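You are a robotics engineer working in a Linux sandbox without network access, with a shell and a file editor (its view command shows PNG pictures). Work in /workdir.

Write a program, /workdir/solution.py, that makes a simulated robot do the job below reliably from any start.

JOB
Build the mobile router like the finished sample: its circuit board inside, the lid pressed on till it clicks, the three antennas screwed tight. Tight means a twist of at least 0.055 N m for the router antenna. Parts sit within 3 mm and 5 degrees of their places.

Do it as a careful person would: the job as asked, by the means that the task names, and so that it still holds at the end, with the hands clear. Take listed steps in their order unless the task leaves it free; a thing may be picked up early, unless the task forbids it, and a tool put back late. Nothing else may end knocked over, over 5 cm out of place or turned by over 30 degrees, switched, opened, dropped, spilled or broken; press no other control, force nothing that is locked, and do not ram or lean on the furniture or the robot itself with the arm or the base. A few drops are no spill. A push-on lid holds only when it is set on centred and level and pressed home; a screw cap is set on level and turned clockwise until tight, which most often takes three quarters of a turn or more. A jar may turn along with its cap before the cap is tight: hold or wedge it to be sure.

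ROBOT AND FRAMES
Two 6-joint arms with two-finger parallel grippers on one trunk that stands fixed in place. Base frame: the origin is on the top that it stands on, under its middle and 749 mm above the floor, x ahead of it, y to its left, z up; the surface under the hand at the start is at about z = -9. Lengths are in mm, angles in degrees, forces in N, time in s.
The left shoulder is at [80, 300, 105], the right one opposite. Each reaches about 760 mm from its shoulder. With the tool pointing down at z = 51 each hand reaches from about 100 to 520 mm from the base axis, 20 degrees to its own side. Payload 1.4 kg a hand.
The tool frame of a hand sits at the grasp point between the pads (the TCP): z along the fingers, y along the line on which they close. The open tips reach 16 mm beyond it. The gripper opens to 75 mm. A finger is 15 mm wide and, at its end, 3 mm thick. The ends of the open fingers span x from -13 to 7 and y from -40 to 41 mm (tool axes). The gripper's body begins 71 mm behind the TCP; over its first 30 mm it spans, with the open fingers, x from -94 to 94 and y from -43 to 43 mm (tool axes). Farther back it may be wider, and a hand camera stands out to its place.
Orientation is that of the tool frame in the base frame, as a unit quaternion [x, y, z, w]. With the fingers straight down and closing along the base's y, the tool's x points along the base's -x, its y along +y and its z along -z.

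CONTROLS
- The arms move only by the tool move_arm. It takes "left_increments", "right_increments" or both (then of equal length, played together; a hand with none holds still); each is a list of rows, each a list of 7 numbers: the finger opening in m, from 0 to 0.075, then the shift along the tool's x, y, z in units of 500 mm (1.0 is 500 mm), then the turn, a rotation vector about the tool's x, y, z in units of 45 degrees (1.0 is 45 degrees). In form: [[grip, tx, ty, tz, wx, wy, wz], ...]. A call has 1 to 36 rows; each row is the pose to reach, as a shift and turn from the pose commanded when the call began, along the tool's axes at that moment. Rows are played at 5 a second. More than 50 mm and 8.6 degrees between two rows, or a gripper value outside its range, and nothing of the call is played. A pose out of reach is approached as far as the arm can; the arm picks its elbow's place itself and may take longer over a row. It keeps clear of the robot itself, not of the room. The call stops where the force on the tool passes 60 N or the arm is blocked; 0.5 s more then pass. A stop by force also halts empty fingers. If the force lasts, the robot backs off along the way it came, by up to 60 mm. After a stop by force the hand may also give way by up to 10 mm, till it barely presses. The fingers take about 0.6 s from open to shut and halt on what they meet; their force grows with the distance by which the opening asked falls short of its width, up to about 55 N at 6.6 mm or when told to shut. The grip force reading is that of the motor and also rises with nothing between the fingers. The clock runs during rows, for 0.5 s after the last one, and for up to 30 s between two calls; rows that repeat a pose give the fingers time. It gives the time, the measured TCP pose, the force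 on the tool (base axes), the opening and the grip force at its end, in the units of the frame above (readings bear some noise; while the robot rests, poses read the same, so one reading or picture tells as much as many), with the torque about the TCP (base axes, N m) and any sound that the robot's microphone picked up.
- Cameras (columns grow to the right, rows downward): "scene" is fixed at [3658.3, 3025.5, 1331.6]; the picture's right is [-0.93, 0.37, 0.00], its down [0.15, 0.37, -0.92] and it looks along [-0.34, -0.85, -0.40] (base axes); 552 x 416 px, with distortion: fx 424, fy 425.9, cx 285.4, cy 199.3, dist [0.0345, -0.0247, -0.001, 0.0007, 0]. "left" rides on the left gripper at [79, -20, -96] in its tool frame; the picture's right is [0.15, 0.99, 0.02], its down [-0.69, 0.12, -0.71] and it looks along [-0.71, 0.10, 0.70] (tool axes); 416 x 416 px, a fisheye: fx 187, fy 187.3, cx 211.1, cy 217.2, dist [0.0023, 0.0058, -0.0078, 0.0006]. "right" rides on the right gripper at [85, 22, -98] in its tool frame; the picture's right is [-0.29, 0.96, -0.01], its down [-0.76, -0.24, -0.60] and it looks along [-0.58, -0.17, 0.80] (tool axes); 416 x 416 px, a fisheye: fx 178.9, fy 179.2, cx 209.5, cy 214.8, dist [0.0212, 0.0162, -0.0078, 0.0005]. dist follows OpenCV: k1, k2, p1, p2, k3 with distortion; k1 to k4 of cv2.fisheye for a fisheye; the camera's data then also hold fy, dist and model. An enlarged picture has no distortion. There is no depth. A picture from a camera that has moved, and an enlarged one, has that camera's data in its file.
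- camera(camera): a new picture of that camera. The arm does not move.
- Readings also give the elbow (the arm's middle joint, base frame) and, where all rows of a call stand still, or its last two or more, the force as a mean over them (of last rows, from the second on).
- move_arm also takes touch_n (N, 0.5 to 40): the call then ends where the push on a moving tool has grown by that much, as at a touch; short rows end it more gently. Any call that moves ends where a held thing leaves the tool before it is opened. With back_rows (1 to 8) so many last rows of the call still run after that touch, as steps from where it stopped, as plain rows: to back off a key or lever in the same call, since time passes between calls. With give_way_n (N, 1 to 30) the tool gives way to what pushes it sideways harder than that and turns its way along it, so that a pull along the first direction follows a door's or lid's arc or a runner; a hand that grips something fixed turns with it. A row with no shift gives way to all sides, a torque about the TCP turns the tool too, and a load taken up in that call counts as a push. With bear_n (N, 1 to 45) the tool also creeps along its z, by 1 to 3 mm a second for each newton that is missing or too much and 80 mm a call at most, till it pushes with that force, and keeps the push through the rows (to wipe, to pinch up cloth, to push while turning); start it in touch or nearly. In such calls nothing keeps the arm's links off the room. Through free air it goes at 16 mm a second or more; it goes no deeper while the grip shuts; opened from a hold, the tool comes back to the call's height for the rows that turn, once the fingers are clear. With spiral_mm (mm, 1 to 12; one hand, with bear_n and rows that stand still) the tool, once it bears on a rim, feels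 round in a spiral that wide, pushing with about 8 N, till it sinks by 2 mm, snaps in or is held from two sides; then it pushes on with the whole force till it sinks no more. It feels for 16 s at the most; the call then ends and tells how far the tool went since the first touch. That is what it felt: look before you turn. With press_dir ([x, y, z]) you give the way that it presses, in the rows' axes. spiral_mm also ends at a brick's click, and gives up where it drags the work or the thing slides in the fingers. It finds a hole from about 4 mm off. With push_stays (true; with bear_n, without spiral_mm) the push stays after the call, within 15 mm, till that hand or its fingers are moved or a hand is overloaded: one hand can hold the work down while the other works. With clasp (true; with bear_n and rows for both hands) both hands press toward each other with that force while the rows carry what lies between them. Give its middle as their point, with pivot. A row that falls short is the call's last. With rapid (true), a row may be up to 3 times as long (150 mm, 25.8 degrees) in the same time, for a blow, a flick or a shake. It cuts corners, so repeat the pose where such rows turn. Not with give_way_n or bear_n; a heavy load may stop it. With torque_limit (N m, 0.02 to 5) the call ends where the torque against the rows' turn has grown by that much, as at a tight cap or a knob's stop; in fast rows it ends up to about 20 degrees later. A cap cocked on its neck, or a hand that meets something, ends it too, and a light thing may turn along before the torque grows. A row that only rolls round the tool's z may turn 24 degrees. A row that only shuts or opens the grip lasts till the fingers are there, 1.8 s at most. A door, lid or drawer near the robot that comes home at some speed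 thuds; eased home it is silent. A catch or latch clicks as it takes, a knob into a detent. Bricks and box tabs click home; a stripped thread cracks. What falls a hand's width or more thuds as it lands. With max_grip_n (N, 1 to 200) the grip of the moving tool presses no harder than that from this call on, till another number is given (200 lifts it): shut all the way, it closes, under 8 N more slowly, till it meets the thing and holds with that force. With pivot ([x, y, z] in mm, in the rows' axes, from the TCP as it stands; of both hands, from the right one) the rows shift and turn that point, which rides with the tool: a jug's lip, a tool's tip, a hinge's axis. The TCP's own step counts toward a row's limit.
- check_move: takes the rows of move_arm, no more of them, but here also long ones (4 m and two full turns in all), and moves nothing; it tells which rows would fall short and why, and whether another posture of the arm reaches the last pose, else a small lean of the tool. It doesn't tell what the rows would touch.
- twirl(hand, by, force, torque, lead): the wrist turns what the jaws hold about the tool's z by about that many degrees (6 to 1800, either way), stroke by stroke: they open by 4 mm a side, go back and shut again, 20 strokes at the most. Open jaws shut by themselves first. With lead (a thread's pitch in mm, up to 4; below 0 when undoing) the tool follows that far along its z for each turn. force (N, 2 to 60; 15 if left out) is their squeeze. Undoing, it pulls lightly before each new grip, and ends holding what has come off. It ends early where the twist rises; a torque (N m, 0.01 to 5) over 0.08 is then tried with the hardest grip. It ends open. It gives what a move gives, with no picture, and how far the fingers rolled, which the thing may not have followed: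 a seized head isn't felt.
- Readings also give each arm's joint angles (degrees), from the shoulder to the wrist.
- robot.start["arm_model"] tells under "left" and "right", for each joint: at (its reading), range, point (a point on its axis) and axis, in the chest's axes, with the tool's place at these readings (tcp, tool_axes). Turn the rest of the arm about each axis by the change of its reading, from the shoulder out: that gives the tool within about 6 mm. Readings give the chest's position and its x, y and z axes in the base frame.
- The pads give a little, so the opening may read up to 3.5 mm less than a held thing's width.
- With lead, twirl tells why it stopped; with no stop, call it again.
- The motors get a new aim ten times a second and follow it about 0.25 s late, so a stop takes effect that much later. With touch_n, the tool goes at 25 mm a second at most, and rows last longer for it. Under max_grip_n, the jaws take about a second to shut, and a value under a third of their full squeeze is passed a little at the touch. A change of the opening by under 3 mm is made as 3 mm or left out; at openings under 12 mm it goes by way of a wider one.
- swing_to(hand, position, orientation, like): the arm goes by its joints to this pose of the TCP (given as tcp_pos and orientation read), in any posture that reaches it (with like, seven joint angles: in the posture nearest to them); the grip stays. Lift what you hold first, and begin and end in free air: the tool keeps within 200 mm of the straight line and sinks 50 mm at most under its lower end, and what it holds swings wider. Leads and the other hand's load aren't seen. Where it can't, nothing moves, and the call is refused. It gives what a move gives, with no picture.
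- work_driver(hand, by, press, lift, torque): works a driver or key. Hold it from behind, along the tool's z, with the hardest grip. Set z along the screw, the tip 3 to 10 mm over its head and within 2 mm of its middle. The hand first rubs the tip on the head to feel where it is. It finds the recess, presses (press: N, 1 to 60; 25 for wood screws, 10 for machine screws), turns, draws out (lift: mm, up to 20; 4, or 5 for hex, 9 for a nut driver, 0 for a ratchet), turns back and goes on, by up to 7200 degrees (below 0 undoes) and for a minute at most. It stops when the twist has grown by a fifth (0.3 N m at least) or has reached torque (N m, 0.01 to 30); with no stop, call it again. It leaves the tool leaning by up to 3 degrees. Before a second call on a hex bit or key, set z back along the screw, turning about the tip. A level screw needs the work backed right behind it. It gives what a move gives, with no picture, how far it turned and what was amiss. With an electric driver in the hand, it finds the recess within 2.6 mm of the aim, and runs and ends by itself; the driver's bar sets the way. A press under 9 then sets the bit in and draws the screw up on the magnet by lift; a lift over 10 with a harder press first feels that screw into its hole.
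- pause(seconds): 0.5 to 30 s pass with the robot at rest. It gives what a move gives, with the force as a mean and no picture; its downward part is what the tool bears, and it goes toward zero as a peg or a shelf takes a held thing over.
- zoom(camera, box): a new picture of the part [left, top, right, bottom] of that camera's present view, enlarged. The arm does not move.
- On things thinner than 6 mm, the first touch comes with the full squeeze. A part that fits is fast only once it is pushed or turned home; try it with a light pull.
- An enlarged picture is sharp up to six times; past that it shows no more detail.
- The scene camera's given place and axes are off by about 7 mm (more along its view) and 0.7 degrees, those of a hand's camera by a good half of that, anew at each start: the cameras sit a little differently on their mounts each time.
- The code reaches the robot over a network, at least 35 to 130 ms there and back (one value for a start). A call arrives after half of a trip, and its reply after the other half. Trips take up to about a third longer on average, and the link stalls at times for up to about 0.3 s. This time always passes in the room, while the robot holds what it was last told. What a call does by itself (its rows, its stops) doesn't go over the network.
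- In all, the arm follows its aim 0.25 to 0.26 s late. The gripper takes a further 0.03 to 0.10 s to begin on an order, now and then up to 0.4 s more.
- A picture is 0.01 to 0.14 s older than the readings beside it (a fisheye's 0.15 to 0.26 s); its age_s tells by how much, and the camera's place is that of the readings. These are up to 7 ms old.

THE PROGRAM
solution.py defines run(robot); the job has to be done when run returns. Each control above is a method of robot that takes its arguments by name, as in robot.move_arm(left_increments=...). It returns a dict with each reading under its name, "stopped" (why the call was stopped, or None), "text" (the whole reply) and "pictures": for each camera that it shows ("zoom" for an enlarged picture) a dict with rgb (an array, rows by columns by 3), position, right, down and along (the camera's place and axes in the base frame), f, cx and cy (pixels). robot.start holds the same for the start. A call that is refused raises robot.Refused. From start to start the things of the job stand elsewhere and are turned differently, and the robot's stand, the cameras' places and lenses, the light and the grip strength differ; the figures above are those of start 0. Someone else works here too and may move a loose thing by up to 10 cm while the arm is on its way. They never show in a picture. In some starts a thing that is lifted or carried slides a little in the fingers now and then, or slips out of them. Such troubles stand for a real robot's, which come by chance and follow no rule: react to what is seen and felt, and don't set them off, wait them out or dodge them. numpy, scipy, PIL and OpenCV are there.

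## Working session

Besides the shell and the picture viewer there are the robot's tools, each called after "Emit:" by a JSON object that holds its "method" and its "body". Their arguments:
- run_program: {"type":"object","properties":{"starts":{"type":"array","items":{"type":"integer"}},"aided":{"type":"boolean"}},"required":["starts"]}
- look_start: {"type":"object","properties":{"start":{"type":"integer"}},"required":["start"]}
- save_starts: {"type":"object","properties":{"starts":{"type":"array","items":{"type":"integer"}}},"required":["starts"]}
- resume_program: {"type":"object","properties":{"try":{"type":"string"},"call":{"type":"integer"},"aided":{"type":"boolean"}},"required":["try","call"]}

Start 0 reads:
time: 0.0
left_tcp_pos: [397.1, 296.7, 120.9]
left_orientation: [-0.004, 1.0, -0.005, 0.004]
left_force: [-0.5, 0.1, 0.1]
left_ft_torque: [-0.04, -0.02, -0.01]
left_width: 75.0
left_finger_force: 0.0
left_joint angles: [0.2, 24.0, 0.0, 76.3, 79.3, 89.4, 0.7]
left_elbow: [186.9, 299.9, 345.9]
right_tcp_pos: [397.6, -294.0, 124.1]
right_orientation: [0.003, 1.0, 0.004, -0.007]
right_force: [0.2, 0.1, -0.2]
right_ft_torque: [0.01, -0.02, -0.03]
right_width: 75.0
right_finger_force: 0.1
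right_joint angles: [0.6, 25.4, 0.0, 73.7, 81.6, 89.5, 0.9]
right_elbow: [193.0, -299.1, 343.0]
chest position: [-0.0, 0.1, 104.8]
chest axes: [[1.0, 0.0, 0.0], [0.0, 1.0, 0.0], [0.0, 0.0, 1.0]]
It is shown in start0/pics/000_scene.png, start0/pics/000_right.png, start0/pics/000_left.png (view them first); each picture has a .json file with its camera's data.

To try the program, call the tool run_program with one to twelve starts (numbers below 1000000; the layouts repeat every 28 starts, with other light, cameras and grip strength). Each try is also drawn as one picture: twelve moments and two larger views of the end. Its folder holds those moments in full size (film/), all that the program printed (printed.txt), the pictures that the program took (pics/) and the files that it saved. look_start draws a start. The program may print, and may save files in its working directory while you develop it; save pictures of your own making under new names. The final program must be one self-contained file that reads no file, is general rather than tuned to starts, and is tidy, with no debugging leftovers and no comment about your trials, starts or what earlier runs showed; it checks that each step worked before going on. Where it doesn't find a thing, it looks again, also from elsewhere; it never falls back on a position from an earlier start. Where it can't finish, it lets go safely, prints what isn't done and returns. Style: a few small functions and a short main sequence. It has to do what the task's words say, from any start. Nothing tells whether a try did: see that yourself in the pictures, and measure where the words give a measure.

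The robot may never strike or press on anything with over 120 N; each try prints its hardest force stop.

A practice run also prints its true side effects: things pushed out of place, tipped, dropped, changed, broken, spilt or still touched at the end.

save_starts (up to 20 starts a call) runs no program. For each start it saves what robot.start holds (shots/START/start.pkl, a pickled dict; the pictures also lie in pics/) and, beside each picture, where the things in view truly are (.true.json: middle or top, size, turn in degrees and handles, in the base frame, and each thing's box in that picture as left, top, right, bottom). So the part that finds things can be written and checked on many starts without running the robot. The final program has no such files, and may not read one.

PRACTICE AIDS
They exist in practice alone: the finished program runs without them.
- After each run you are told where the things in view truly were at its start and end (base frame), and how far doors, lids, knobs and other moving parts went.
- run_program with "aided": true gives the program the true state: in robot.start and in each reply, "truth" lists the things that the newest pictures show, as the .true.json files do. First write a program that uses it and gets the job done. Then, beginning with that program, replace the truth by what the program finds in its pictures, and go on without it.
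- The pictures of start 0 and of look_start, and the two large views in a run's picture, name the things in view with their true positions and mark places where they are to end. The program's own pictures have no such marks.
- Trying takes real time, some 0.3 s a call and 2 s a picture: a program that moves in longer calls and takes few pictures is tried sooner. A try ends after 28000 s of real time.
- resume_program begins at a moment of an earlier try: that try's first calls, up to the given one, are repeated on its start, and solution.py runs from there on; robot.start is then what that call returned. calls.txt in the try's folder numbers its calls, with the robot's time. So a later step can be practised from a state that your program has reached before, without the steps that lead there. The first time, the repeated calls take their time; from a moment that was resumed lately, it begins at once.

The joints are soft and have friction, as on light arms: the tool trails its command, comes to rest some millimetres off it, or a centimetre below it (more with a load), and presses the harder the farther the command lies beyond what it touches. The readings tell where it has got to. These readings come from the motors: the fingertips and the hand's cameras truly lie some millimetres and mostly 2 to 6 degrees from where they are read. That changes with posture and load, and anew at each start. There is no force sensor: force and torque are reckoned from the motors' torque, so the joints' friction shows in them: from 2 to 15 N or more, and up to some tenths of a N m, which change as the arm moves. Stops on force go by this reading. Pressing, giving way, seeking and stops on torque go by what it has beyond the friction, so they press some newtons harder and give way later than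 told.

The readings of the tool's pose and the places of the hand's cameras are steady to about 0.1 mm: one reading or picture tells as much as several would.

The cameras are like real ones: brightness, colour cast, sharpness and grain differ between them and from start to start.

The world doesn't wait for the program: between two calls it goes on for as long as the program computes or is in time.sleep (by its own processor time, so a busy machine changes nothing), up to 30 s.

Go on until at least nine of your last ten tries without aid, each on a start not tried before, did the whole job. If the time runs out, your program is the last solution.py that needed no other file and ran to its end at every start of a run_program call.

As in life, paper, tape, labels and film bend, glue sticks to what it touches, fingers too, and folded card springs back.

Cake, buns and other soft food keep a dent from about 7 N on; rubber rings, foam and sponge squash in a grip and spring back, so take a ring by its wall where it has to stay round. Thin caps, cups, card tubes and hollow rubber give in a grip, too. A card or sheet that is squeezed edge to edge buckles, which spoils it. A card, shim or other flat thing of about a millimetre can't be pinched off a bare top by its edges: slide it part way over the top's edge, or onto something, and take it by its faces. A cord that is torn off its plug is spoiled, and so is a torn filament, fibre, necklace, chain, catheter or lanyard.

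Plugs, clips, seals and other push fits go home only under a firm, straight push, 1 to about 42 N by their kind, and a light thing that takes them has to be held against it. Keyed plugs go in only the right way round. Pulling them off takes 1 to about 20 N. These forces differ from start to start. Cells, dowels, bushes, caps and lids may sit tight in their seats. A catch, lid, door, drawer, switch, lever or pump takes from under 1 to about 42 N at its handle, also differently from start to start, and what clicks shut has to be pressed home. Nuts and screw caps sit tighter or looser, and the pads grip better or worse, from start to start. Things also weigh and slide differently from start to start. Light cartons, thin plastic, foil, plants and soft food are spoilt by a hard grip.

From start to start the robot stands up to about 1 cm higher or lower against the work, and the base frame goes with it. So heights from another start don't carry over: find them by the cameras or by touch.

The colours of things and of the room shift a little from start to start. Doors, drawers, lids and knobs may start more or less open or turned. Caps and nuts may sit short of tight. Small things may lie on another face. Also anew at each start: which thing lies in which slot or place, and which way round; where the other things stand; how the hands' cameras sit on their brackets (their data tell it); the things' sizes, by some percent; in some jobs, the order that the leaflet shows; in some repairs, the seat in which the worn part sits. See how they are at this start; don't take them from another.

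```bash
cd /workdir; ls -laR . | head -50; cat start0/pics/*.json; nproc; free -g; python3 -V
```

```text
.:
total 16
drwxr-xr-x  4 agent agent 4096 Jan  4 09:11 .
drwxr-xr-x 22 root  root  4096 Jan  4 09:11 ..
drwxr-xr-x  2 agent agent 4096 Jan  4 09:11 pics
drwxr-xr-x  3 agent agent 4096 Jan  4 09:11 start0

./pics:
total 8
drwxr-xr-x 2 agent agent 4096 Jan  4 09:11 .
drwxr-xr-x 4 agent agent 4096 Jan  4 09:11 ..

./start0:
total 12
drwxr-xr-x 3 agent agent 4096 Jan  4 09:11 .
drwxr-xr-x 4 agent agent 4096 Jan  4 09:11 ..
drwxr-xr-x 2 agent agent 4096 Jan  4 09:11 pics

./start0/pics:
total 832
drwxr-xr-x 2 agent agent   4096 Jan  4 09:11 .
drwxr-xr-x 3 agent agent   4096 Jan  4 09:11 ..
-rw-r--r-- 1 agent agent    272 Jan  1  1970 000_left.json
-rw-r--r-- 1 agent agent 233555 Jan  1  1970 000_left.png
-rw-r--r-- 1 agent agent    273 Jan  1  1970 000_right.json
-rw-r--r-- 1 agent agent 194295 Jan  1  1970 000_right.png
-rw-r--r-- 1 agent agent    276 Jan  1  1970 000_scene.json
-rw-r--r-- 1 agent agent 396013 Jan  1  1970 000_scene.png
{"position": [316.8, 277.3, 215.5], "right": [-0.1592, 0.9868, -0.0283], "down": [0.6863, 0.1313, 0.7154], "along": [0.7097, 0.0946, -0.6982], "f": 187.0, "cx": 211.1, "cy": 217.2, "fy": 187.3, "dist": [0.0023, 0.0058, -0.0078, 0.0006], "model": "fisheye", "age_s": 0.221}{"position": [315.2, -273.3, 222.4], "right": [0.2977, 0.9546, 0.0147], "down": [0.7691, -0.2489, 0.5887], "along": [0.5656, -0.1639, -0.8082], "f": 178.9, "cx": 209.5, "cy": 214.8, "fy": 179.2, "dist": [0.0212, 0.0162, -0.0078, 0.0005], "model": "fisheye", "age_s": 0.213}{"position": [3658.3, 3025.5, 1331.6], "right": [-0.9277, 0.3734, 0.0], "down": [0.1488, 0.3698, -0.9171], "along": [-0.3424, -0.8508, -0.3986], "f": 424.0, "cx": 285.4, "cy": 199.3, "fy": 425.9, "dist":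 [0.0345, -0.0247, -0.001, 0.0007, 0], "model": "radial", "age_s": 0.071}2
               total        used        free      shared  buff/cache   available
Mem:               3           0           3           0           0           3
Swap:              0           0           0
Python 3.13.15
```

View /workdir/start0/pics/000_scene.png

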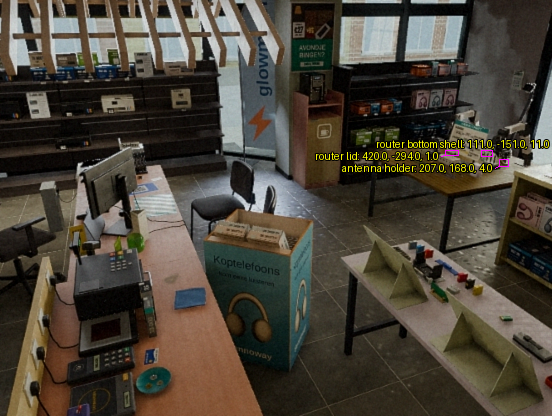

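View /workdir/start0/pics/000_right.png

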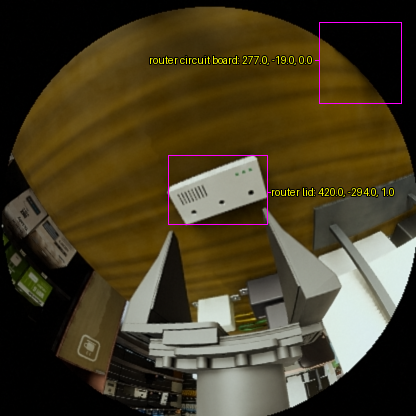

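View /workdir/start0/pics/000_left.png

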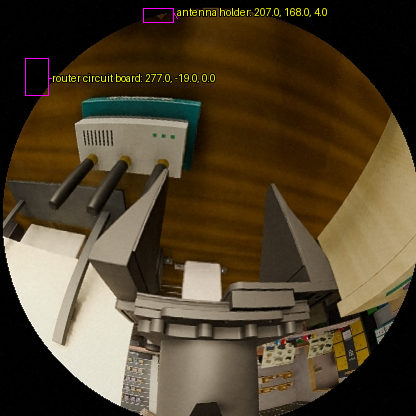

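Emit:
{"method": "save_starts", "body": {"starts": [0,1,2,3,4,5,6,7,8,9,10,11,12,13]}}

```text
shots/0: start.pkl, pics/000_scene.true.json, pics/000_right.true.json, pics/000_left.true.json
shots/1: start.pkl, pics/000_scene.true.json, pics/000_right.true.json, pics/000_left.true.json
shots/2: start.pkl, pics/000_scene.true.json, pics/000_right.true.json, pics/000_left.true.json
shots/3: start.pkl, pics/000_scene.true.json, pics/000_right.true.json, pics/000_left.true.json
shots/4: start.pkl, pics/000_scene.true.json, pics/000_right.true.json, pics/000_left.true.json
shots/5: start.pkl, pics/000_scene.true.json, pics/000_right.true.json, pics/000_left.true.json
shots/6: start.pkl, pics/000_scene.true.json, pics/000_right.true.json, pics/000_left.true.json
shots/7: start.pkl, pics/000_scene.true.json, pics/000_right.true.json, pics/000_left.true.json
shots/8: start.pkl, pics/000_scene.true.json, pics/000_right.true.json, pics/000_left.true.json
shots/9: start.pkl, pics/000_scene.true.json, pics/000_right.true.json, pics/000_left.true.json
shots/10: start.pkl, pics/000_scene.true.json, pics/000_right.true.json, pics/000_left.true.json
shots/11: start.pkl, pics/000_scene.true.json, pics/000_right.true.json, pics/000_left.true.json
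shots/12: start.pkl, pics/000_scene.true.json, pics/000_right.true.json, pics/000_left.true.json
shots/13: start.pkl, pics/000_scene.true.json, pics/000_right.true.json, pics/000_left.true.json
```

Emit:
{"method": "look_start", "body": {"start": 1}}

```text
time: 0.0
left_tcp_pos: [305.8, 294.3, 127.2]
left_orientation: [-0.001, 1.0, -0.006, -0.001]
left_force: [-0.7, 0.8, -0.1]
left_ft_torque: [-0.02, -0.03, 0.02]
left_width: 75.0
left_finger_force: 0.1
left_joint angles: [0.7, 3.9, 0.0, 100.1, 76.1, 89.3, 0.8]
left_elbow: [98.1, 299.0, 368.0]
right_tcp_pos: [397.7, -294.0, 124.7]
right_orientation: [0.002, 1.0, 0.006, -0.006]
right_force: [-0.5, 0.1, 0.8]
right_ft_torque: [0.01, 0.02, 0.01]
right_width: 75.0
right_finger_force: 0.1
right_joint angles: [0.6, 25.4, 0.0, 73.6, 81.7, 89.3, 0.8]
right_elbow: [193.0, -298.9, 344.0]
chest position: [-0.1, -0.1, 104.9]
chest axes: [[1.0, 0.0, 0.0], [0.0, 1.0, 0.0], [0.0, 0.0, 1.0]]
pictures: runs/002_start1/pics/000_scene.png, runs/002_start1/pics/000_right.png, runs/002_start1/pics/000_left.png
```

```bash
cd /workdir; for f in shots/0/pics/*.true.json; do echo $f; cat $f; echo; done; python3 -c "
import pickle
d=pickle.load(open('shots/0/start.pkl','rb'))
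for k,v in d.items():
    if k!='pictures': print(k,':',v)
for k,v in d['pictures'].items(): print(k,{a:(b if a!='rgb' else b.shape) for a,b in v.items()})
"; pip list 2>/dev/null
```

```text
shots/0/pics/000_left.true.json
{"time_s": 0.0, "things": [{"name": "router bottom shell", "centre": [111.0, -151.0, 11.0], "size": [126.0, 59.0, 39.0], "yaw": 12.0, "tilt": 0, "foot_top_z": [-9.0, 31.0]}, {"name": "router circuit board", "centre": [277.0, -19.0, 0.0], "size": [113.0, 47.0, 17.0], "yaw": 51.0, "tilt": 0, "foot_top_z": [-9.0, 9.0], "box": [25, 58, 48, 95]}, {"name": "router lid", "centre": [420.0, -294.0, 1.0], "size": [126.0, 59.0, 18.0], "yaw": -87.0, "tilt": 0, "foot_top_z": [-9.0, 10.0]}, {"name": "antenna holder", "centre": [207.0, 168.0, 4.0], "size": [132.0, 40.0, 24.0], "yaw": -123.0, "tilt": 0, "foot_top_z": [-9.0, 16.0], "box": [143, 8, 173, 22]}]}
shots/0/pics/000_right.true.json
{"time_s": 0.0, "things": [{"name": "router bottom shell", "centre": [111.0, -151.0, 11.0], "size": [126.0, 59.0, 39.0], "yaw": 12.0, "tilt": 0, "foot_top_z": [-9.0, 31.0]}, {"name": "router circuit board", "centre": [277.0, -19.0, 0.0], "size": [113.0, 47.0, 17.0], "yaw": 51.0, "tilt": 0, "foot_top_z": [-9.0, 9.0], "box": [319, 22, 401, 103]}, {"name": "router lid", "centre": [420.0, -294.0, 1.0], "size": [126.0, 59.0, 18.0], "yaw": -87.0, "tilt": 0, "foot_top_z": [-9.0, 10.0], "box": [168, 155, 267, 224]}, {"name": "antenna holder", "centre": [207.0, 168.0, 4.0], "size": [132.0, 40.0, 24.0], "yaw": -123.0, "tilt": 0, "foot_top_z": [-9.0, 16.0]}]}
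shots/0/pics/000_scene.true.json
{"time_s": 0.0, "things": [{"name": "router bottom shell", "centre": [111.0, -151.0, 11.0], "size": [126.0, 59.0, 39.0], "yaw": 12.0, "tilt": 0, "foot_top_z": [-9.0, 31.0], "box": [481, 150, 492, 156]}, {"name": "router circuit board", "centre": [277.0, -19.0, 0.0], "size": [113.0, 47.0, 17.0], "yaw": 51.0, "tilt": 0, "foot_top_z": [-9.0, 9.0]}, {"name": "router lid", "centre": [420.0, -294.0, 1.0], "size": [126.0, 59.0, 18.0], "yaw": -87.0, "tilt": 0, "foot_top_z": [-9.0, 10.0], "box": [445, 150, 458, 155]}, {"name": "antenna holder", "centre": [207.0, 168.0, 4.0], "size": [132.0, 40.0, 24.0], "yaw": -123.0, "tilt": 0, "foot_top_z": [-9.0, 16.0], "box": [499, 159, 508, 166]}]}
stopped : None
text : time: 0.0
left_tcp_pos: [397.1, 296.7, 120.9]
left_orientation: [-0.004, 1.0, -0.005, 0.004]
left_force: [-0.5, 0.1, 0.1]
left_ft_torque: [-0.04, -0.02, -0.01]
left_width: 75.0
left_finger_force: 0.0
left_joint angles: [0.2, 24.0, 0.0, 76.3, 79.3, 89.4, 0.7]
left_elbow: [186.9, 299.9, 345.9]
right_tcp_pos: [397.6, -294.0, 124.1]
right_orientation: [0.003, 1.0, 0.004, -0.007]
right_force: [0.2, 0.1, -0.2]
right_ft_torque: [0.01, -0.02, -0.03]
right_width: 75.0
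right_finger_force: 0.1
right_joint angles: [0.6, 25.4, 0.0, 73.7, 81.6, 89.5, 0.9]
right_elbow: [193.0, -299.1, 343.0]
chest position: [-0.0, 0.1, 104.8]
chest axes: [[1.0, 0.0, 0.0], [0.0, 1.0, 0.0], [0.0, 0.0, 1.0]]
time : 0.0
left_tcp_pos : [397.1, 296.7, 120.9]
left_orientation : [-0.004, 1.0, -0.005, 0.004]
left_force : [-0.5, 0.1, 0.1]
left_ft_torque : [-0.04, -0.02, -0.01]
left_width : 75.0
left_finger_force : 0.0
left_joint angles : [0.2, 24.0, 0.0, 76.3, 79.3, 89.4, 0.7]
left_elbow : [186.9, 299.9, 345.9]
right_tcp_pos : [397.6, -294.0, 124.1]
right_orientation : [0.003, 1.0, 0.004, -0.007]
right_force : [0.2, 0.1, -0.2]
right_ft_torque : [0.01, -0.02, -0.03]
right_width : 75.0
right_finger_force : 0.1
right_joint angles : [0.6, 25.4, 0.0, 73.7, 81.6, 89.5, 0.9]
right_elbow : [193.0, -299.1, 343.0]
chest position : [-0.0, 0.1, 104.8]
chest axes : [[1.0, 0.0, 0.0], [0.0, 1.0, 0.0], [0.0, 0.0, 1.0]]
arm_model : {'left': {'at': [0.19, 24.03, 0.0, 76.26, 79.3, 89.38, 0.74], 'range': [[-148.0, 173.0], [-88.0, 118.0], [0.0, 0.0], [2.0, 175.0], [-88.0, 88.0], [2.0, 178.0], [-118.0, 118.0]], 'point': [[60.0, 300.0, -40.9], [80.0, 299.9, 0.0], [80.0, 299.9, 0.0], [187.5, 299.5, 241.2], [439.3, 298.7, 256.4], [479.3, 298.6, 182.7], [440.0, 298.3, 147.2]], 'axis': [[0.0, 0.0, -1.0], [0.0034, 1.0, 0.0], [0.0, 0.0, 0.0], [0.0034, 1.0, 0.0], [0.0034, 1.0, 0.0], [1.0, -0.0034, 0.0072], [-0.0072, 0.0108, 0.9999]], 'slides': [False, False, False, False, False, False, False], 'tcp': [397.0, 296.5, 15.9], 'tool_axes': [[-0.9999, -0.0096, -0.0071], [-0.0095, 0.9999, -0.0109], [0.0072, -0.0108, -0.9999]]}, 'right': {'at': [0.62, 25.44, 0.0, 73.72, 81.6, 89.47, 0.9], 'range': [[-148.0, 173.0], [-88.0, 118.0], [0.0, 0.0], [2.0, 175.0], [-88.0, 88.0], [2.0, 178.0], [-118.0, 118.0]], 'point':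 [[60.0, -300.0, -40.9], [80.0, -299.8, 0.0], [80.0, -299.8, 0.0], [193.4, -298.5, 238.4], [444.8, -295.8, 258.7], [483.3, -295.4, 184.2], [443.3, -295.5, 149.4]], 'axis': [[0.0, 0.0, 1.0], [-0.0108, 0.9999, 0.0], [0.0, 0.0, 0.0], [-0.0108, 0.9999, 0.0], [-0.0108, 0.9999, 0.0], [-0.9999, -0.0108, 0.0132], [-0.0133, 0.0091, -0.9999]], 'slides': [False, False, False, False, False, False, False], 'tcp': [397.6, -294.1, 19.0], 'tool_axes': [[-0.9999, 0.0048, 0.0133], [0.0049, 0.9999, 0.009], [-0.0133, 0.0091, -0.9999]]}}
scene {'position': array([3658.3, 3025.5, 1331.6]), 'right': array([-0.9277,  0.3734,  0.    ]), 'down': array([ 0.1488,  0.3698, -0.9171]), 'along': array([-0.3424, -0.8508, -0.3986]), 'f': 424.0, 'cx': 285.4, 'cy': 199.3, 'fy': 425.9, 'dist': array([ 0.0345, -0.0247, -0.001 ,  0.0007,  0.    ]), 'model': 'radial', 'age_s': 0.071, 'rgb': (416, 552, 3)}
right {'position': array([ 315.2, -273.3,  222.4]), 'right': array([0.2977, 0.9546, 0.0147]), 'down': array([ 0.7691, -0.2489,  0.5887]), 'along': array([ 0.5656, -0.1639, -0.8082]), 'f': 178.9, 'cx': 209.5, 'cy': 214.8, 'fy': 179.2, 'dist': array([ 0.0212,  0.0162, -0.0078,  0.0005]), 'model': 'fisheye', 'age_s': 0.213, 'rgb': (416, 416, 3)}
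left {'position': array([316.8, 277.3, 215.5]), 'right': array([-0.1592,  0.9868, -0.0283]), 'down': array([0.6863, 0.1313, 0.7154]), 'along': array([ 0.7097,  0.0946, -0.6982]), 'f': 187.0, 'cx': 211.1, 'cy': 217.2, 'fy': 187.3, 'dist': array([ 0.0023,  0.0058, -0.0078,  0.0006]), 'model': 'fisheye', 'age_s': 0.221, 'rgb': (416, 416, 3)}
```

Emit:
{"method": "save_starts", "body": {"starts": [14,15,16,17,18,19,20,21,22,23,24,25,26,27]}}

```text
shots/14: start.pkl, pics/000_scene.true.json, pics/000_right.true.json, pics/000_left.true.json
shots/15: start.pkl, pics/000_scene.true.json, pics/000_right.true.json, pics/000_left.true.json
shots/16: start.pkl, pics/000_scene.true.json, pics/000_right.true.json, pics/000_left.true.json
shots/17: start.pkl, 
shots/18: start.pkl, pics/000_scene.true.json, pics/000_right.true.json, pics/000_left.true.json
shots/19: start.pkl, pics/000_scene.true.json, pics/000_right.true.json, pics/000_left.true.json
shots/20: start.pkl, pics/000_scene.true.json, pics/000_right.true.json, pics/000_left.true.json
shots/21: start.pkl, pics/000_scene.true.json, pics/000_right.true.json, pics/000_left.true.json
shots/22: start.pkl, pics/000_scene.true.json, pics/000_right.true.json, pics/000_left.true.json
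shots/23: start.pkl, pics/000_scene.true.json, pics/000_right.true.json, pics/000_left.true.json
shots/24: start.pkl, pics/000_scene.true.json, pics/000_right.true.json, pics/000_left.true.json
shots/25: start.pkl, 
shots/26: start.pkl, pics/000_scene.true.json, pics/000_right.true.json, pics/000_left.true.json
shots/27: start.pkl, pics/000_scene.true.json, pics/000_right.true.json, pics/000_left.true.json
```

View /workdir/runs/002_start1/pics/000_scene.png

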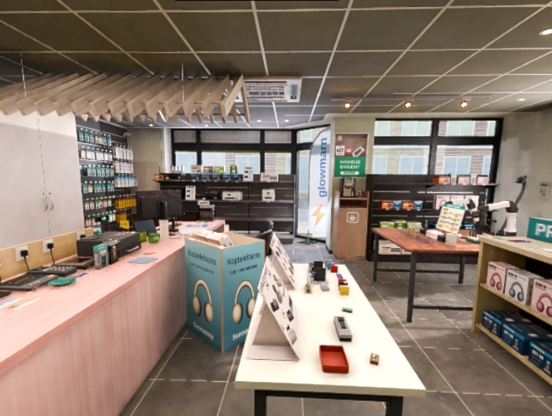

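```bash
cd /workdir; mkdir -p tools v; cat > tools/ov.py <<'E'
import pickle,json,glob,numpy as np,cv2
ims={'scene':[],'left':[],'right':[]}
for s in range(28):
    d=pickle.load(open(f'shots/{s}/start.pkl','rb'))
    th={}
    for f in glob.glob(f'shots/{s}/pics/*.true.json'):
        for t in json.load(open(f))['things']: th[t['name']]=t
    print(s,'L',d['left_tcp_pos'],'R',d['right_tcp_pos'],'scene',d['pictures']['scene']['position'],d['pictures']['scene']['f'])
    for n,t in th.items(): print('    ',n,t['centre'],t['size'],t['yaw'],t['tilt'],t['foot_top_z'],{k:v for k,v in t.items() if k not in('name','centre','size','yaw','tilt','foot_top_z','box')})
    for k in ims: 
        im=d['pictures'][k]['rgb'][:,:,::-1].copy(); cv2.putText(im,str(s),(5,25),0,0.9,(0,255,255),2); ims[k].append(im)
for k in ims:
    for p in range(2):
        l=ims[k][p*14:p*14+14]+[ims[k][0]*0]
        cv2.imwrite(f'v/all_{k}{p}.jpg',np.vstack([np.hstack(l[i*5:i*5+5]) for i in range(3)]))
E
python3 tools/ov.py; python3 -c "
import pkgutil;print([m.name for m in pkgutil.iter_modules() if 'site-packages' in str(m.module_finder)])"
```

```text
0 L [397.1, 296.7, 120.9] R [397.6, -294.0, 124.1] scene [3658.3 3025.5 1331.6] 424.0
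     router bottom shell [111.0, -151.0, 11.0] [126.0, 59.0, 39.0] 12.0 0 [-9.0, 31.0] {}
     router circuit board [277.0, -19.0, 0.0] [113.0, 47.0, 17.0] 51.0 0 [-9.0, 9.0] {}
     router lid [420.0, -294.0, 1.0] [126.0, 59.0, 18.0] -87.0 0 [-9.0, 10.0] {}
     antenna holder [207.0, 168.0, 4.0] [132.0, 40.0, 24.0] -123.0 0 [-9.0, 16.0] {}
1 L [305.8, 294.3, 127.2] R [397.7, -294.0, 124.7] scene [1947.5 3505.4  646.3] 283.9
     router bottom shell [348.0, 45.0, 20.0] [128.0, 60.0, 40.0] 139.0 0 [0.0, 40.0] {}
     router circuit board [213.0, -168.0, 9.0] [116.0, 48.0, 18.0] -164.0 0 [0.0, 17.0] {}
     router lid [408.0, -130.0, 9.0] [128.0, 60.0, 19.0] -40.0 0 [0.0, 18.0] {}
2 L [397.2, 294.3, 118.0] R [397.6, -294.7, 124.7] scene [2764.4 3280.9  603.5] 292.9
     router bottom shell [200.0, -226.0, 19.0] [130.0, 61.0, 41.0] 110.0 0 [-1.0, 40.0] {}
     router circuit board [333.0, -19.0, 8.0] [117.0, 48.0, 18.0] 96.0 0 [-1.0, 17.0] {}
     router lid [384.0, -216.0, 8.0] [130.0, 61.0, 19.0] -159.0 0 [-1.0, 18.0] {}
3 L [389.2, 225.6, 115.5] R [398.4, -294.2, 124.2] scene [1957.6 2722.4 1002.9] 242.6
     router bottom shell [129.0, 92.0, 17.0] [127.0, 59.0, 40.0] 54.0 0 [-3.0, 37.0] {}
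     router circuit board [269.0, 58.0, 6.0] [114.0, 47.0, 17.0] 50.0 0 [-3.0, 14.0] {}
     router lid [335.0, -229.0, 6.0] [127.0, 59.0, 18.0] 140.0 0 [-3.0, 16.0] {}
     router antenna [334.0, 226.0, 43.0] [14.0, 14.0, 84.0] 159.0 0 [1.0, 85.0] {}
     antenna holder [318.0, 269.0, 9.0] [133.0, 41.0, 25.0] -70.0 0 [-3.0, 22.0] {}
4 L [305.1, 294.3, 127.0] R [397.9, -294.2, 124.0] scene [2919.9 3289.8  723.3] 311.9
     router bottom shell [215.0, -62.0, 11.0] [124.0, 58.0, 39.0] -148.0 0 [-8.0, 31.0] {}
     router circuit board [419.0, 71.0, 0.0] [112.0, 46.0, 17.0] -16.0 0 [-8.0, 9.0] {}
     router lid [392.0, -306.0, 1.0] [124.0, 58.0, 18.0] -129.0 0 [-8.0, 10.0] {}
     router antenna [175.0, 68.0, 37.0] [14.0, 14.0, 82.0] -176.0 0 [-4.0, 78.0] {}
     antenna holder [146.0, 102.0, 4.0] [130.0, 40.0, 24.0] -49.0 0 [-8.0, 16.0] {}
5 L [305.3, 293.7, 112.5] R [398.3, -294.1, 123.3] scene [1787.7 3798.4  849.5] 341.5
     router bottom shell [269.0, 72.0, 16.0] [119.0, 55.0, 37.0] -166.0 0 [-3.0, 34.0] {}
     router circuit board [166.0, -30.0, 5.0] [107.0, 44.0, 16.0] -98.0 0 [-3.0, 13.0] {}
     router lid [303.0, -87.0, 6.0] [119.0, 55.0, 17.0] 105.0 0 [-3.0, 14.0] {}
6 L [397.2, 295.3, 117.9] R [398.0, -294.4, 125.0] scene [2642.5 3125.7  887.9] 307.5
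     router bottom shell [322.0, -76.0, 11.0] [122.0, 57.0, 38.0] -55.0 0 [-8.0, 30.0] {}
     router circuit board [204.0, -193.0, 0.0] [110.0, 45.0, 17.0] 175.0 0 [-8.0, 8.0] {}
     router antenna [328.0, 60.0, 36.0] [14.0, 14.0, 80.0] -14.0 0 [-4.0, 76.0] {}
     antenna holder [298.0, 92.0, 4.0] [128.0, 39.0, 24.0] -47.0 0 [-8.0, 15.0] {}
7 L [304.9, 294.8, 129.1] R [398.1, -293.8, 124.2] scene [1712.  3459.6  704.3] 298.5
     router bottom shell [323.0, -31.0, 16.0] [124.0, 58.0, 39.0] -179.0 0 [-4.0, 35.0] {}
     router circuit board [359.0, -259.0, 5.0] [112.0, 46.0, 17.0] -39.0 0 [-4.0, 13.0] {}
     router lid [101.0, -125.0, 5.0] [124.0, 58.0, 18.0] -163.0 0 [-4.0, 14.0] {}
     router antenna [288.0, 69.0, 41.0] [14.0, 14.0, 82.0] -148.0 0 [0.0, 82.0] {}
     antenna holder [256.0, 101.0, 8.0] [130.0, 40.0, 24.0] -46.0 0 [-4.0, 20.0] {}
8 L [397.4, 294.0, 122.8] R [395.1, -294.7, 127.9] scene [2040.5 3637.4  946.3] 339.7
     router bottom shell [312.0, -144.0, 19.0] [124.0, 58.0, 39.0] -79.0 0 [-1.0, 38.0] {}
     router circuit board [347.0, -269.0, 8.0] [112.0, 46.0, 17.0] 45.0 0 [-1.0, 16.0] {}
     router lid [158.0, -94.0, 8.0] [124.0, 58.0, 18.0] -56.0 0 [-1.0, 17.0] {}
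     router antenna [284.0, 71.0, 45.0] [14.0, 14.0, 82.0] -52.0 0 [3.0, 86.0] {}
     antenna holder [274.0, 115.0, 11.0] [130.0, 40.0, 24.0] -77.0 0 [-1.0, 23.0] {}
9 L [396.5, 294.2, 117.3] R [397.5, -294.1, 124.9] scene [2439.  3621.4  691.7] 348.5
     router bottom shell [299.0, -229.0, 10.0] [120.0, 56.0, 38.0] 173.0 0 [-8.0, 29.0] {}
     router lid [252.0, -50.0, 0.0] [120.0, 56.0, 17.0] 86.0 0 [-8.0, 9.0] {}
10 L [399.5, 298.1, 138.1] R [397.5, -294.2, 124.4] scene [2109.3 3337.1  784.4] 289.2
     router bottom shell [349.0, 9.0, 20.0] [133.0, 62.0, 42.0] -124.0 0 [-1.0, 41.0] {}
     router circuit board [319.0, -205.0, 8.0] [120.0, 49.0, 18.0] -149.0 0 [-1.0, 17.0] {}
     router lid [165.0, -97.0, 9.0] [133.0, 62.0, 19.0] 142.0 0 [-1.0, 18.0] {}
     antenna holder [230.0, 81.0, 12.0] [139.0, 43.0, 26.0] -57.0 0 [-1.0, 25.0] {}
11 L [397.3, 293.9, 117.1] R [398.0, -293.9, 124.6] scene [3902.8 2849.8  982.8] 397.9
     router bottom shell [319.0, -8.0, 18.0] [122.0, 57.0, 38.0] -168.0 0 [-1.0, 37.0] {}
     router circuit board [323.0, -164.0, 7.0] [110.0, 45.0, 17.0] -100.0 0 [-1.0, 16.0] {}
     router lid [148.0, -3.0, 8.0] [122.0, 57.0, 18.0] 84.0 0 [-1.0, 17.0] {}
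     router antenna [275.0, 180.0, 43.0] [14.0, 14.0, 81.0] 36.0 0 [3.0, 84.0] {}
     antenna holder [245.0, 147.0, 11.0] [128.0, 39.0, 24.0] -133.0 0 [-1.0, 23.0] {}
12 L [397.5, 294.2, 121.2] R [385.0, -352.9, 193.2] scene [4444.8 -478.1 1300.7] 331.5
     router bottom shell [161.0, 222.0, 18.0] [127.0, 60.0, 40.0] -98.0 0 [-2.0, 38.0] {}
     router circuit board [282.0, -86.0, 7.0] [115.0, 47.0, 17.0] -129.0 0 [-2.0, 16.0] {}
     router lid [351.0, 168.0, 8.0] [127.0, 60.0, 18.0] -28.0 0 [-2.0, 17.0] {}
     router antenna [422.0, 278.0, 45.0] [14.0, 14.0, 84.0] 68.0 0 [2.0, 87.0] {}
     antenna holder [443.0, 319.0, 11.0] [134.0, 41.0, 25.0] -117.0 0 [-2.0, 23.0] {}
13 L [394.6, 293.8, 118.7] R [398.0, -293.6, 124.6] scene [3644.2 2541.   942.5] 347.0
     router bottom shell [165.0, -44.0, 13.0] [132.0, 62.0, 41.0] 159.0 0 [-8.0, 33.0] {}
     router circuit board [317.0, 52.0, 1.0] [119.0, 49.0, 18.0] -4.0 0 [-8.0, 10.0] {}
     router lid [238.0, -182.0, 1.0] [132.0, 62.0, 19.0] 169.0 0 [-8.0, 11.0] {}
     antenna holder [164.0, 133.0, 5.0] [138.0, 42.0, 25.0] -109.0 0 [-8.0, 17.0] {}
14 L [397.0, 294.2, 117.2] R [397.2, -294.6, 124.5] scene [2293.4 3025.   793.3] 283.4
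     router bottom shell [245.0, -64.0, 19.0] [121.0, 57.0, 38.0] 135.0 0 [0.0, 38.0] {}
     router circuit board [295.0, -306.0, 8.0] [110.0, 45.0, 17.0] 5.0 0 [0.0, 16.0] {}
     router lid [438.0, -32.0, 8.0] [121.0, 57.0, 18.0] 119.0 0 [0.0, 17.0] {}
15 L [305.6, 294.3, 142.1] R [398.6, -294.0, 124.6] scene [2472.6 3627.4 1195.3] 354.9
     router bottom shell [346.0, -31.0, 14.0] [126.0, 59.0, 40.0] -1.0 0 [-6.0, 34.0] {}
     router circuit board [312.0, -209.0, 3.0] [114.0, 47.0, 17.0] 25.0 0 [-6.0, 12.0] {}
     router lid [138.0, -29.0, 4.0] [126.0, 59.0, 18.0] 72.0 0 [-6.0, 13.0] {}
     router antenna [236.0, 117.0, 40.0] [14.0, 14.0, 83.0] 111.0 0 [-2.0, 82.0] {}
     antenna holder [272.0, 145.0, 7.0] [132.0, 41.0, 24.0] -142.0 0 [-6.0, 19.0] {}
16 L [397.9, 293.5, 110.8] R [398.1, -294.2, 125.3] scene [-89.5  -3.5 621.3] 264.1
     router bottom shell [194.0, -105.0, 15.0] [121.0, 57.0, 38.0] 107.0 0 [-4.0, 34.0] {}
     router circuit board [382.0, -285.0, 4.0] [109.0, 45.0, 17.0] -85.0 0 [-4.0, 13.0] {}
     router lid [373.0, -23.0, 5.0] [121.0, 57.0, 18.0] -114.0 0 [-4.0, 14.0] {}
     router antenna [191.0, 102.0, 40.0] [14.0, 14.0, 80.0] 61.0 0 [0.0, 80.0] {}
     antenna holder [167.0, 138.0, 8.0] [127.0, 39.0, 23.0] -56.0 0 [-4.0, 19.0] {}
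17 L [397.9, 293.9, 118.2] R [397.2, -294.7, 125.2] scene [3532.5 3706.7 1055.7] 481.7
18 L [304.8, 294.4, 120.8] R [397.3, -294.8, 124.7] scene [2803.9 3250.9 1007.6] 309.0
     router bottom shell [208.0, -13.0, 19.0] [133.0, 62.0, 42.0] 7.0 0 [-2.0, 40.0] {}
     router circuit board [315.0, -181.0, 7.0] [120.0, 49.0, 18.0] -122.0 0 [-2.0, 17.0] {}
     router lid [173.0, -173.0, 8.0] [133.0, 62.0, 19.0] -32.0 0 [-2.0, 18.0] {}
     router antenna [284.0, 160.0, 46.0] [15.0, 15.0, 88.0] -26.0 0 [3.0, 90.0] {}
     antenna holder [277.0, 207.0, 11.0] [139.0, 43.0, 26.0] -83.0 0 [-2.0, 24.0] {}
19 L [419.5, 278.3, 149.7] R [396.4, -294.5, 125.9] scene [1744.6 3411.9  886.9] 302.5
     router bottom shell [300.0, -209.0, 15.0] [128.0, 60.0, 40.0] -7.0 0 [-5.0, 35.0] {}
     router lid [363.0, 88.0, 4.0] [128.0, 60.0, 19.0] -63.0 0 [-5.0, 13.0] {}
     antenna holder [198.0, 124.0, 7.0] [135.0, 41.0, 25.0] -35.0 0 [-5.0, 20.0] {}
20 L [397.8, 294.1, 117.0] R [398.1, -293.7, 124.1] scene [3787.5 2348.7 1223.3] 356.7
     router bottom shell [287.0, -5.0, 16.0] [122.0, 57.0, 38.0] 161.0 0 [-3.0, 35.0] {}
     router circuit board [299.0, -169.0, 5.0] [110.0, 45.0, 17.0] -61.0 0 [-3.0, 13.0] {}
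     router lid [114.0, -15.0, 6.0] [122.0, 57.0, 18.0] -116.0 0 [-3.0, 14.0] {}
     router antenna [236.0, 87.0, 41.0] [14.0, 14.0, 80.0] -157.0 0 [1.0, 81.0] {}
     antenna holder [234.0, 131.0, 9.0] [127.0, 39.0, 24.0] -88.0 0 [-3.0, 20.0] {}
21 L [387.3, 221.0, 116.9] R [397.1, -294.3, 123.9] scene [1958.3 3815.3  892.2] 351.5
     router bottom shell [343.0, -67.0, 17.0] [115.0, 54.0, 36.0] -178.0 0 [-1.0, 35.0] {}
     router lid [404.0, 33.0, 8.0] [115.0, 54.0, 17.0] -4.0 0 [-1.0, 16.0] {}
     router antenna [270.0, 76.0, 41.0] [13.0, 13.0, 76.0] -141.0 0 [3.0, 79.0] {}
     antenna holder [254.0, 114.0, 10.0] [120.0, 37.0, 22.0] -68.0 0 [-1.0, 22.0] {}
22 L [305.2, 293.5, 138.0] R [397.3, -294.1, 124.1] scene [1803.5 3878.9  858.9] 348.6
     router bottom shell [271.0, 78.0, 12.0] [119.0, 56.0, 38.0] 19.0 0 [-7.0, 30.0] {}
     router lid [336.0, -178.0, 2.0] [119.0, 56.0, 17.0] 23.0 0 [-7.0, 10.0] {}
     antenna holder [158.0, 100.0, 4.0] [125.0, 39.0, 23.0] -95.0 0 [-7.0, 16.0] {}
23 L [305.0, 293.6, 138.4] R [397.9, -293.3, 124.9] scene [3579.3 3924.1  976.5] 509.4
     router bottom shell [300.0, -11.0, 15.0] [124.0, 58.0, 39.0] -125.0 0 [-5.0, 34.0] {}
     router circuit board [219.0, -224.0, 4.0] [112.0, 46.0, 17.0] -73.0 0 [-5.0, 12.0] {}
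     router lid [327.0, -269.0, 4.0] [124.0, 58.0, 18.0] -78.0 0 [-5.0, 13.0] {}
     router antenna [242.0, 142.0, 40.0] [14.0, 14.0, 82.0] 67.0 0 [-1.0, 81.0] {}
     antenna holder [246.0, 187.0, 7.0] [130.0, 40.0, 24.0] -94.0 0 [-5.0, 19.0] {}
24 L [397.8, 293.1, 119.3] R [305.7, -294.9, 127.0] scene [4144.1 2415.8 1348. ] 451.4
     router bottom shell [147.0, -124.0, 20.0] [128.0, 60.0, 40.0] -107.0 0 [0.0, 40.0] {}
     router circuit board [331.0, -334.0, 9.0] [115.0, 47.0, 18.0] -31.0 0 [0.0, 17.0] {}
     router lid [279.0, -35.0, 9.0] [128.0, 60.0, 19.0] 109.0 0 [0.0, 18.0] {}
     antenna holder [192.0, 129.0, 12.0] [134.0, 41.0, 25.0] -117.0 0 [0.0, 25.0] {}
25 L [397.3, 294.1, 117.4] R [398.1, -293.6, 124.6] scene [1488.2 2889.8  746.3] 240.7
26 L [397.1, 293.9, 116.9] R [397.4, -294.4, 124.2] scene [3544.5 2746.2 1193.1] 386.4
     router bottom shell [241.0, -26.0, 14.0] [124.0, 58.0, 39.0] 28.0 0 [-6.0, 33.0] {}
     router circuit board [360.0, -195.0, 3.0] [112.0, 46.0, 17.0] 11.0 0 [-6.0, 11.0] {}
     antenna holder [266.0, 158.0, 6.0] [130.0, 40.0, 24.0] -85.0 0 [-6.0, 18.0] {}
     price card [488.0, 716.0, 155.0] [86.0, 54.0, 1.0] 137.0 0 [154.0, 155.0] {}
27 L [397.2, 292.9, 116.7] R [397.7, -294.1, 124.4] scene [2985.5 3162.8  982.9] 312.0
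     router bottom shell [315.0, 13.0, 13.0] [123.0, 58.0, 39.0] -71.0 0 [-7.0, 32.0] {}
     router circuit board [384.0, -240.0, 2.0] [111.0, 46.0, 17.0] 80.0 0 [-7.0, 10.0] {}
     router lid [250.0, -127.0, 2.0] [123.0, 58.0, 18.0] 34.0 0 [-7.0, 11.0] {}
     antenna holder [109.0, 58.0, 5.0] [129.0, 40.0, 24.0] -53.0 0 [-7.0, 17.0] {}
['OpenGL', 'PIL', 'absl', 'etils', 'fsspec', 'glfw', 'importlib_resources', 'mujoco', 'numpy', 'scipy', 'typing_extensions', 'zipp']
```

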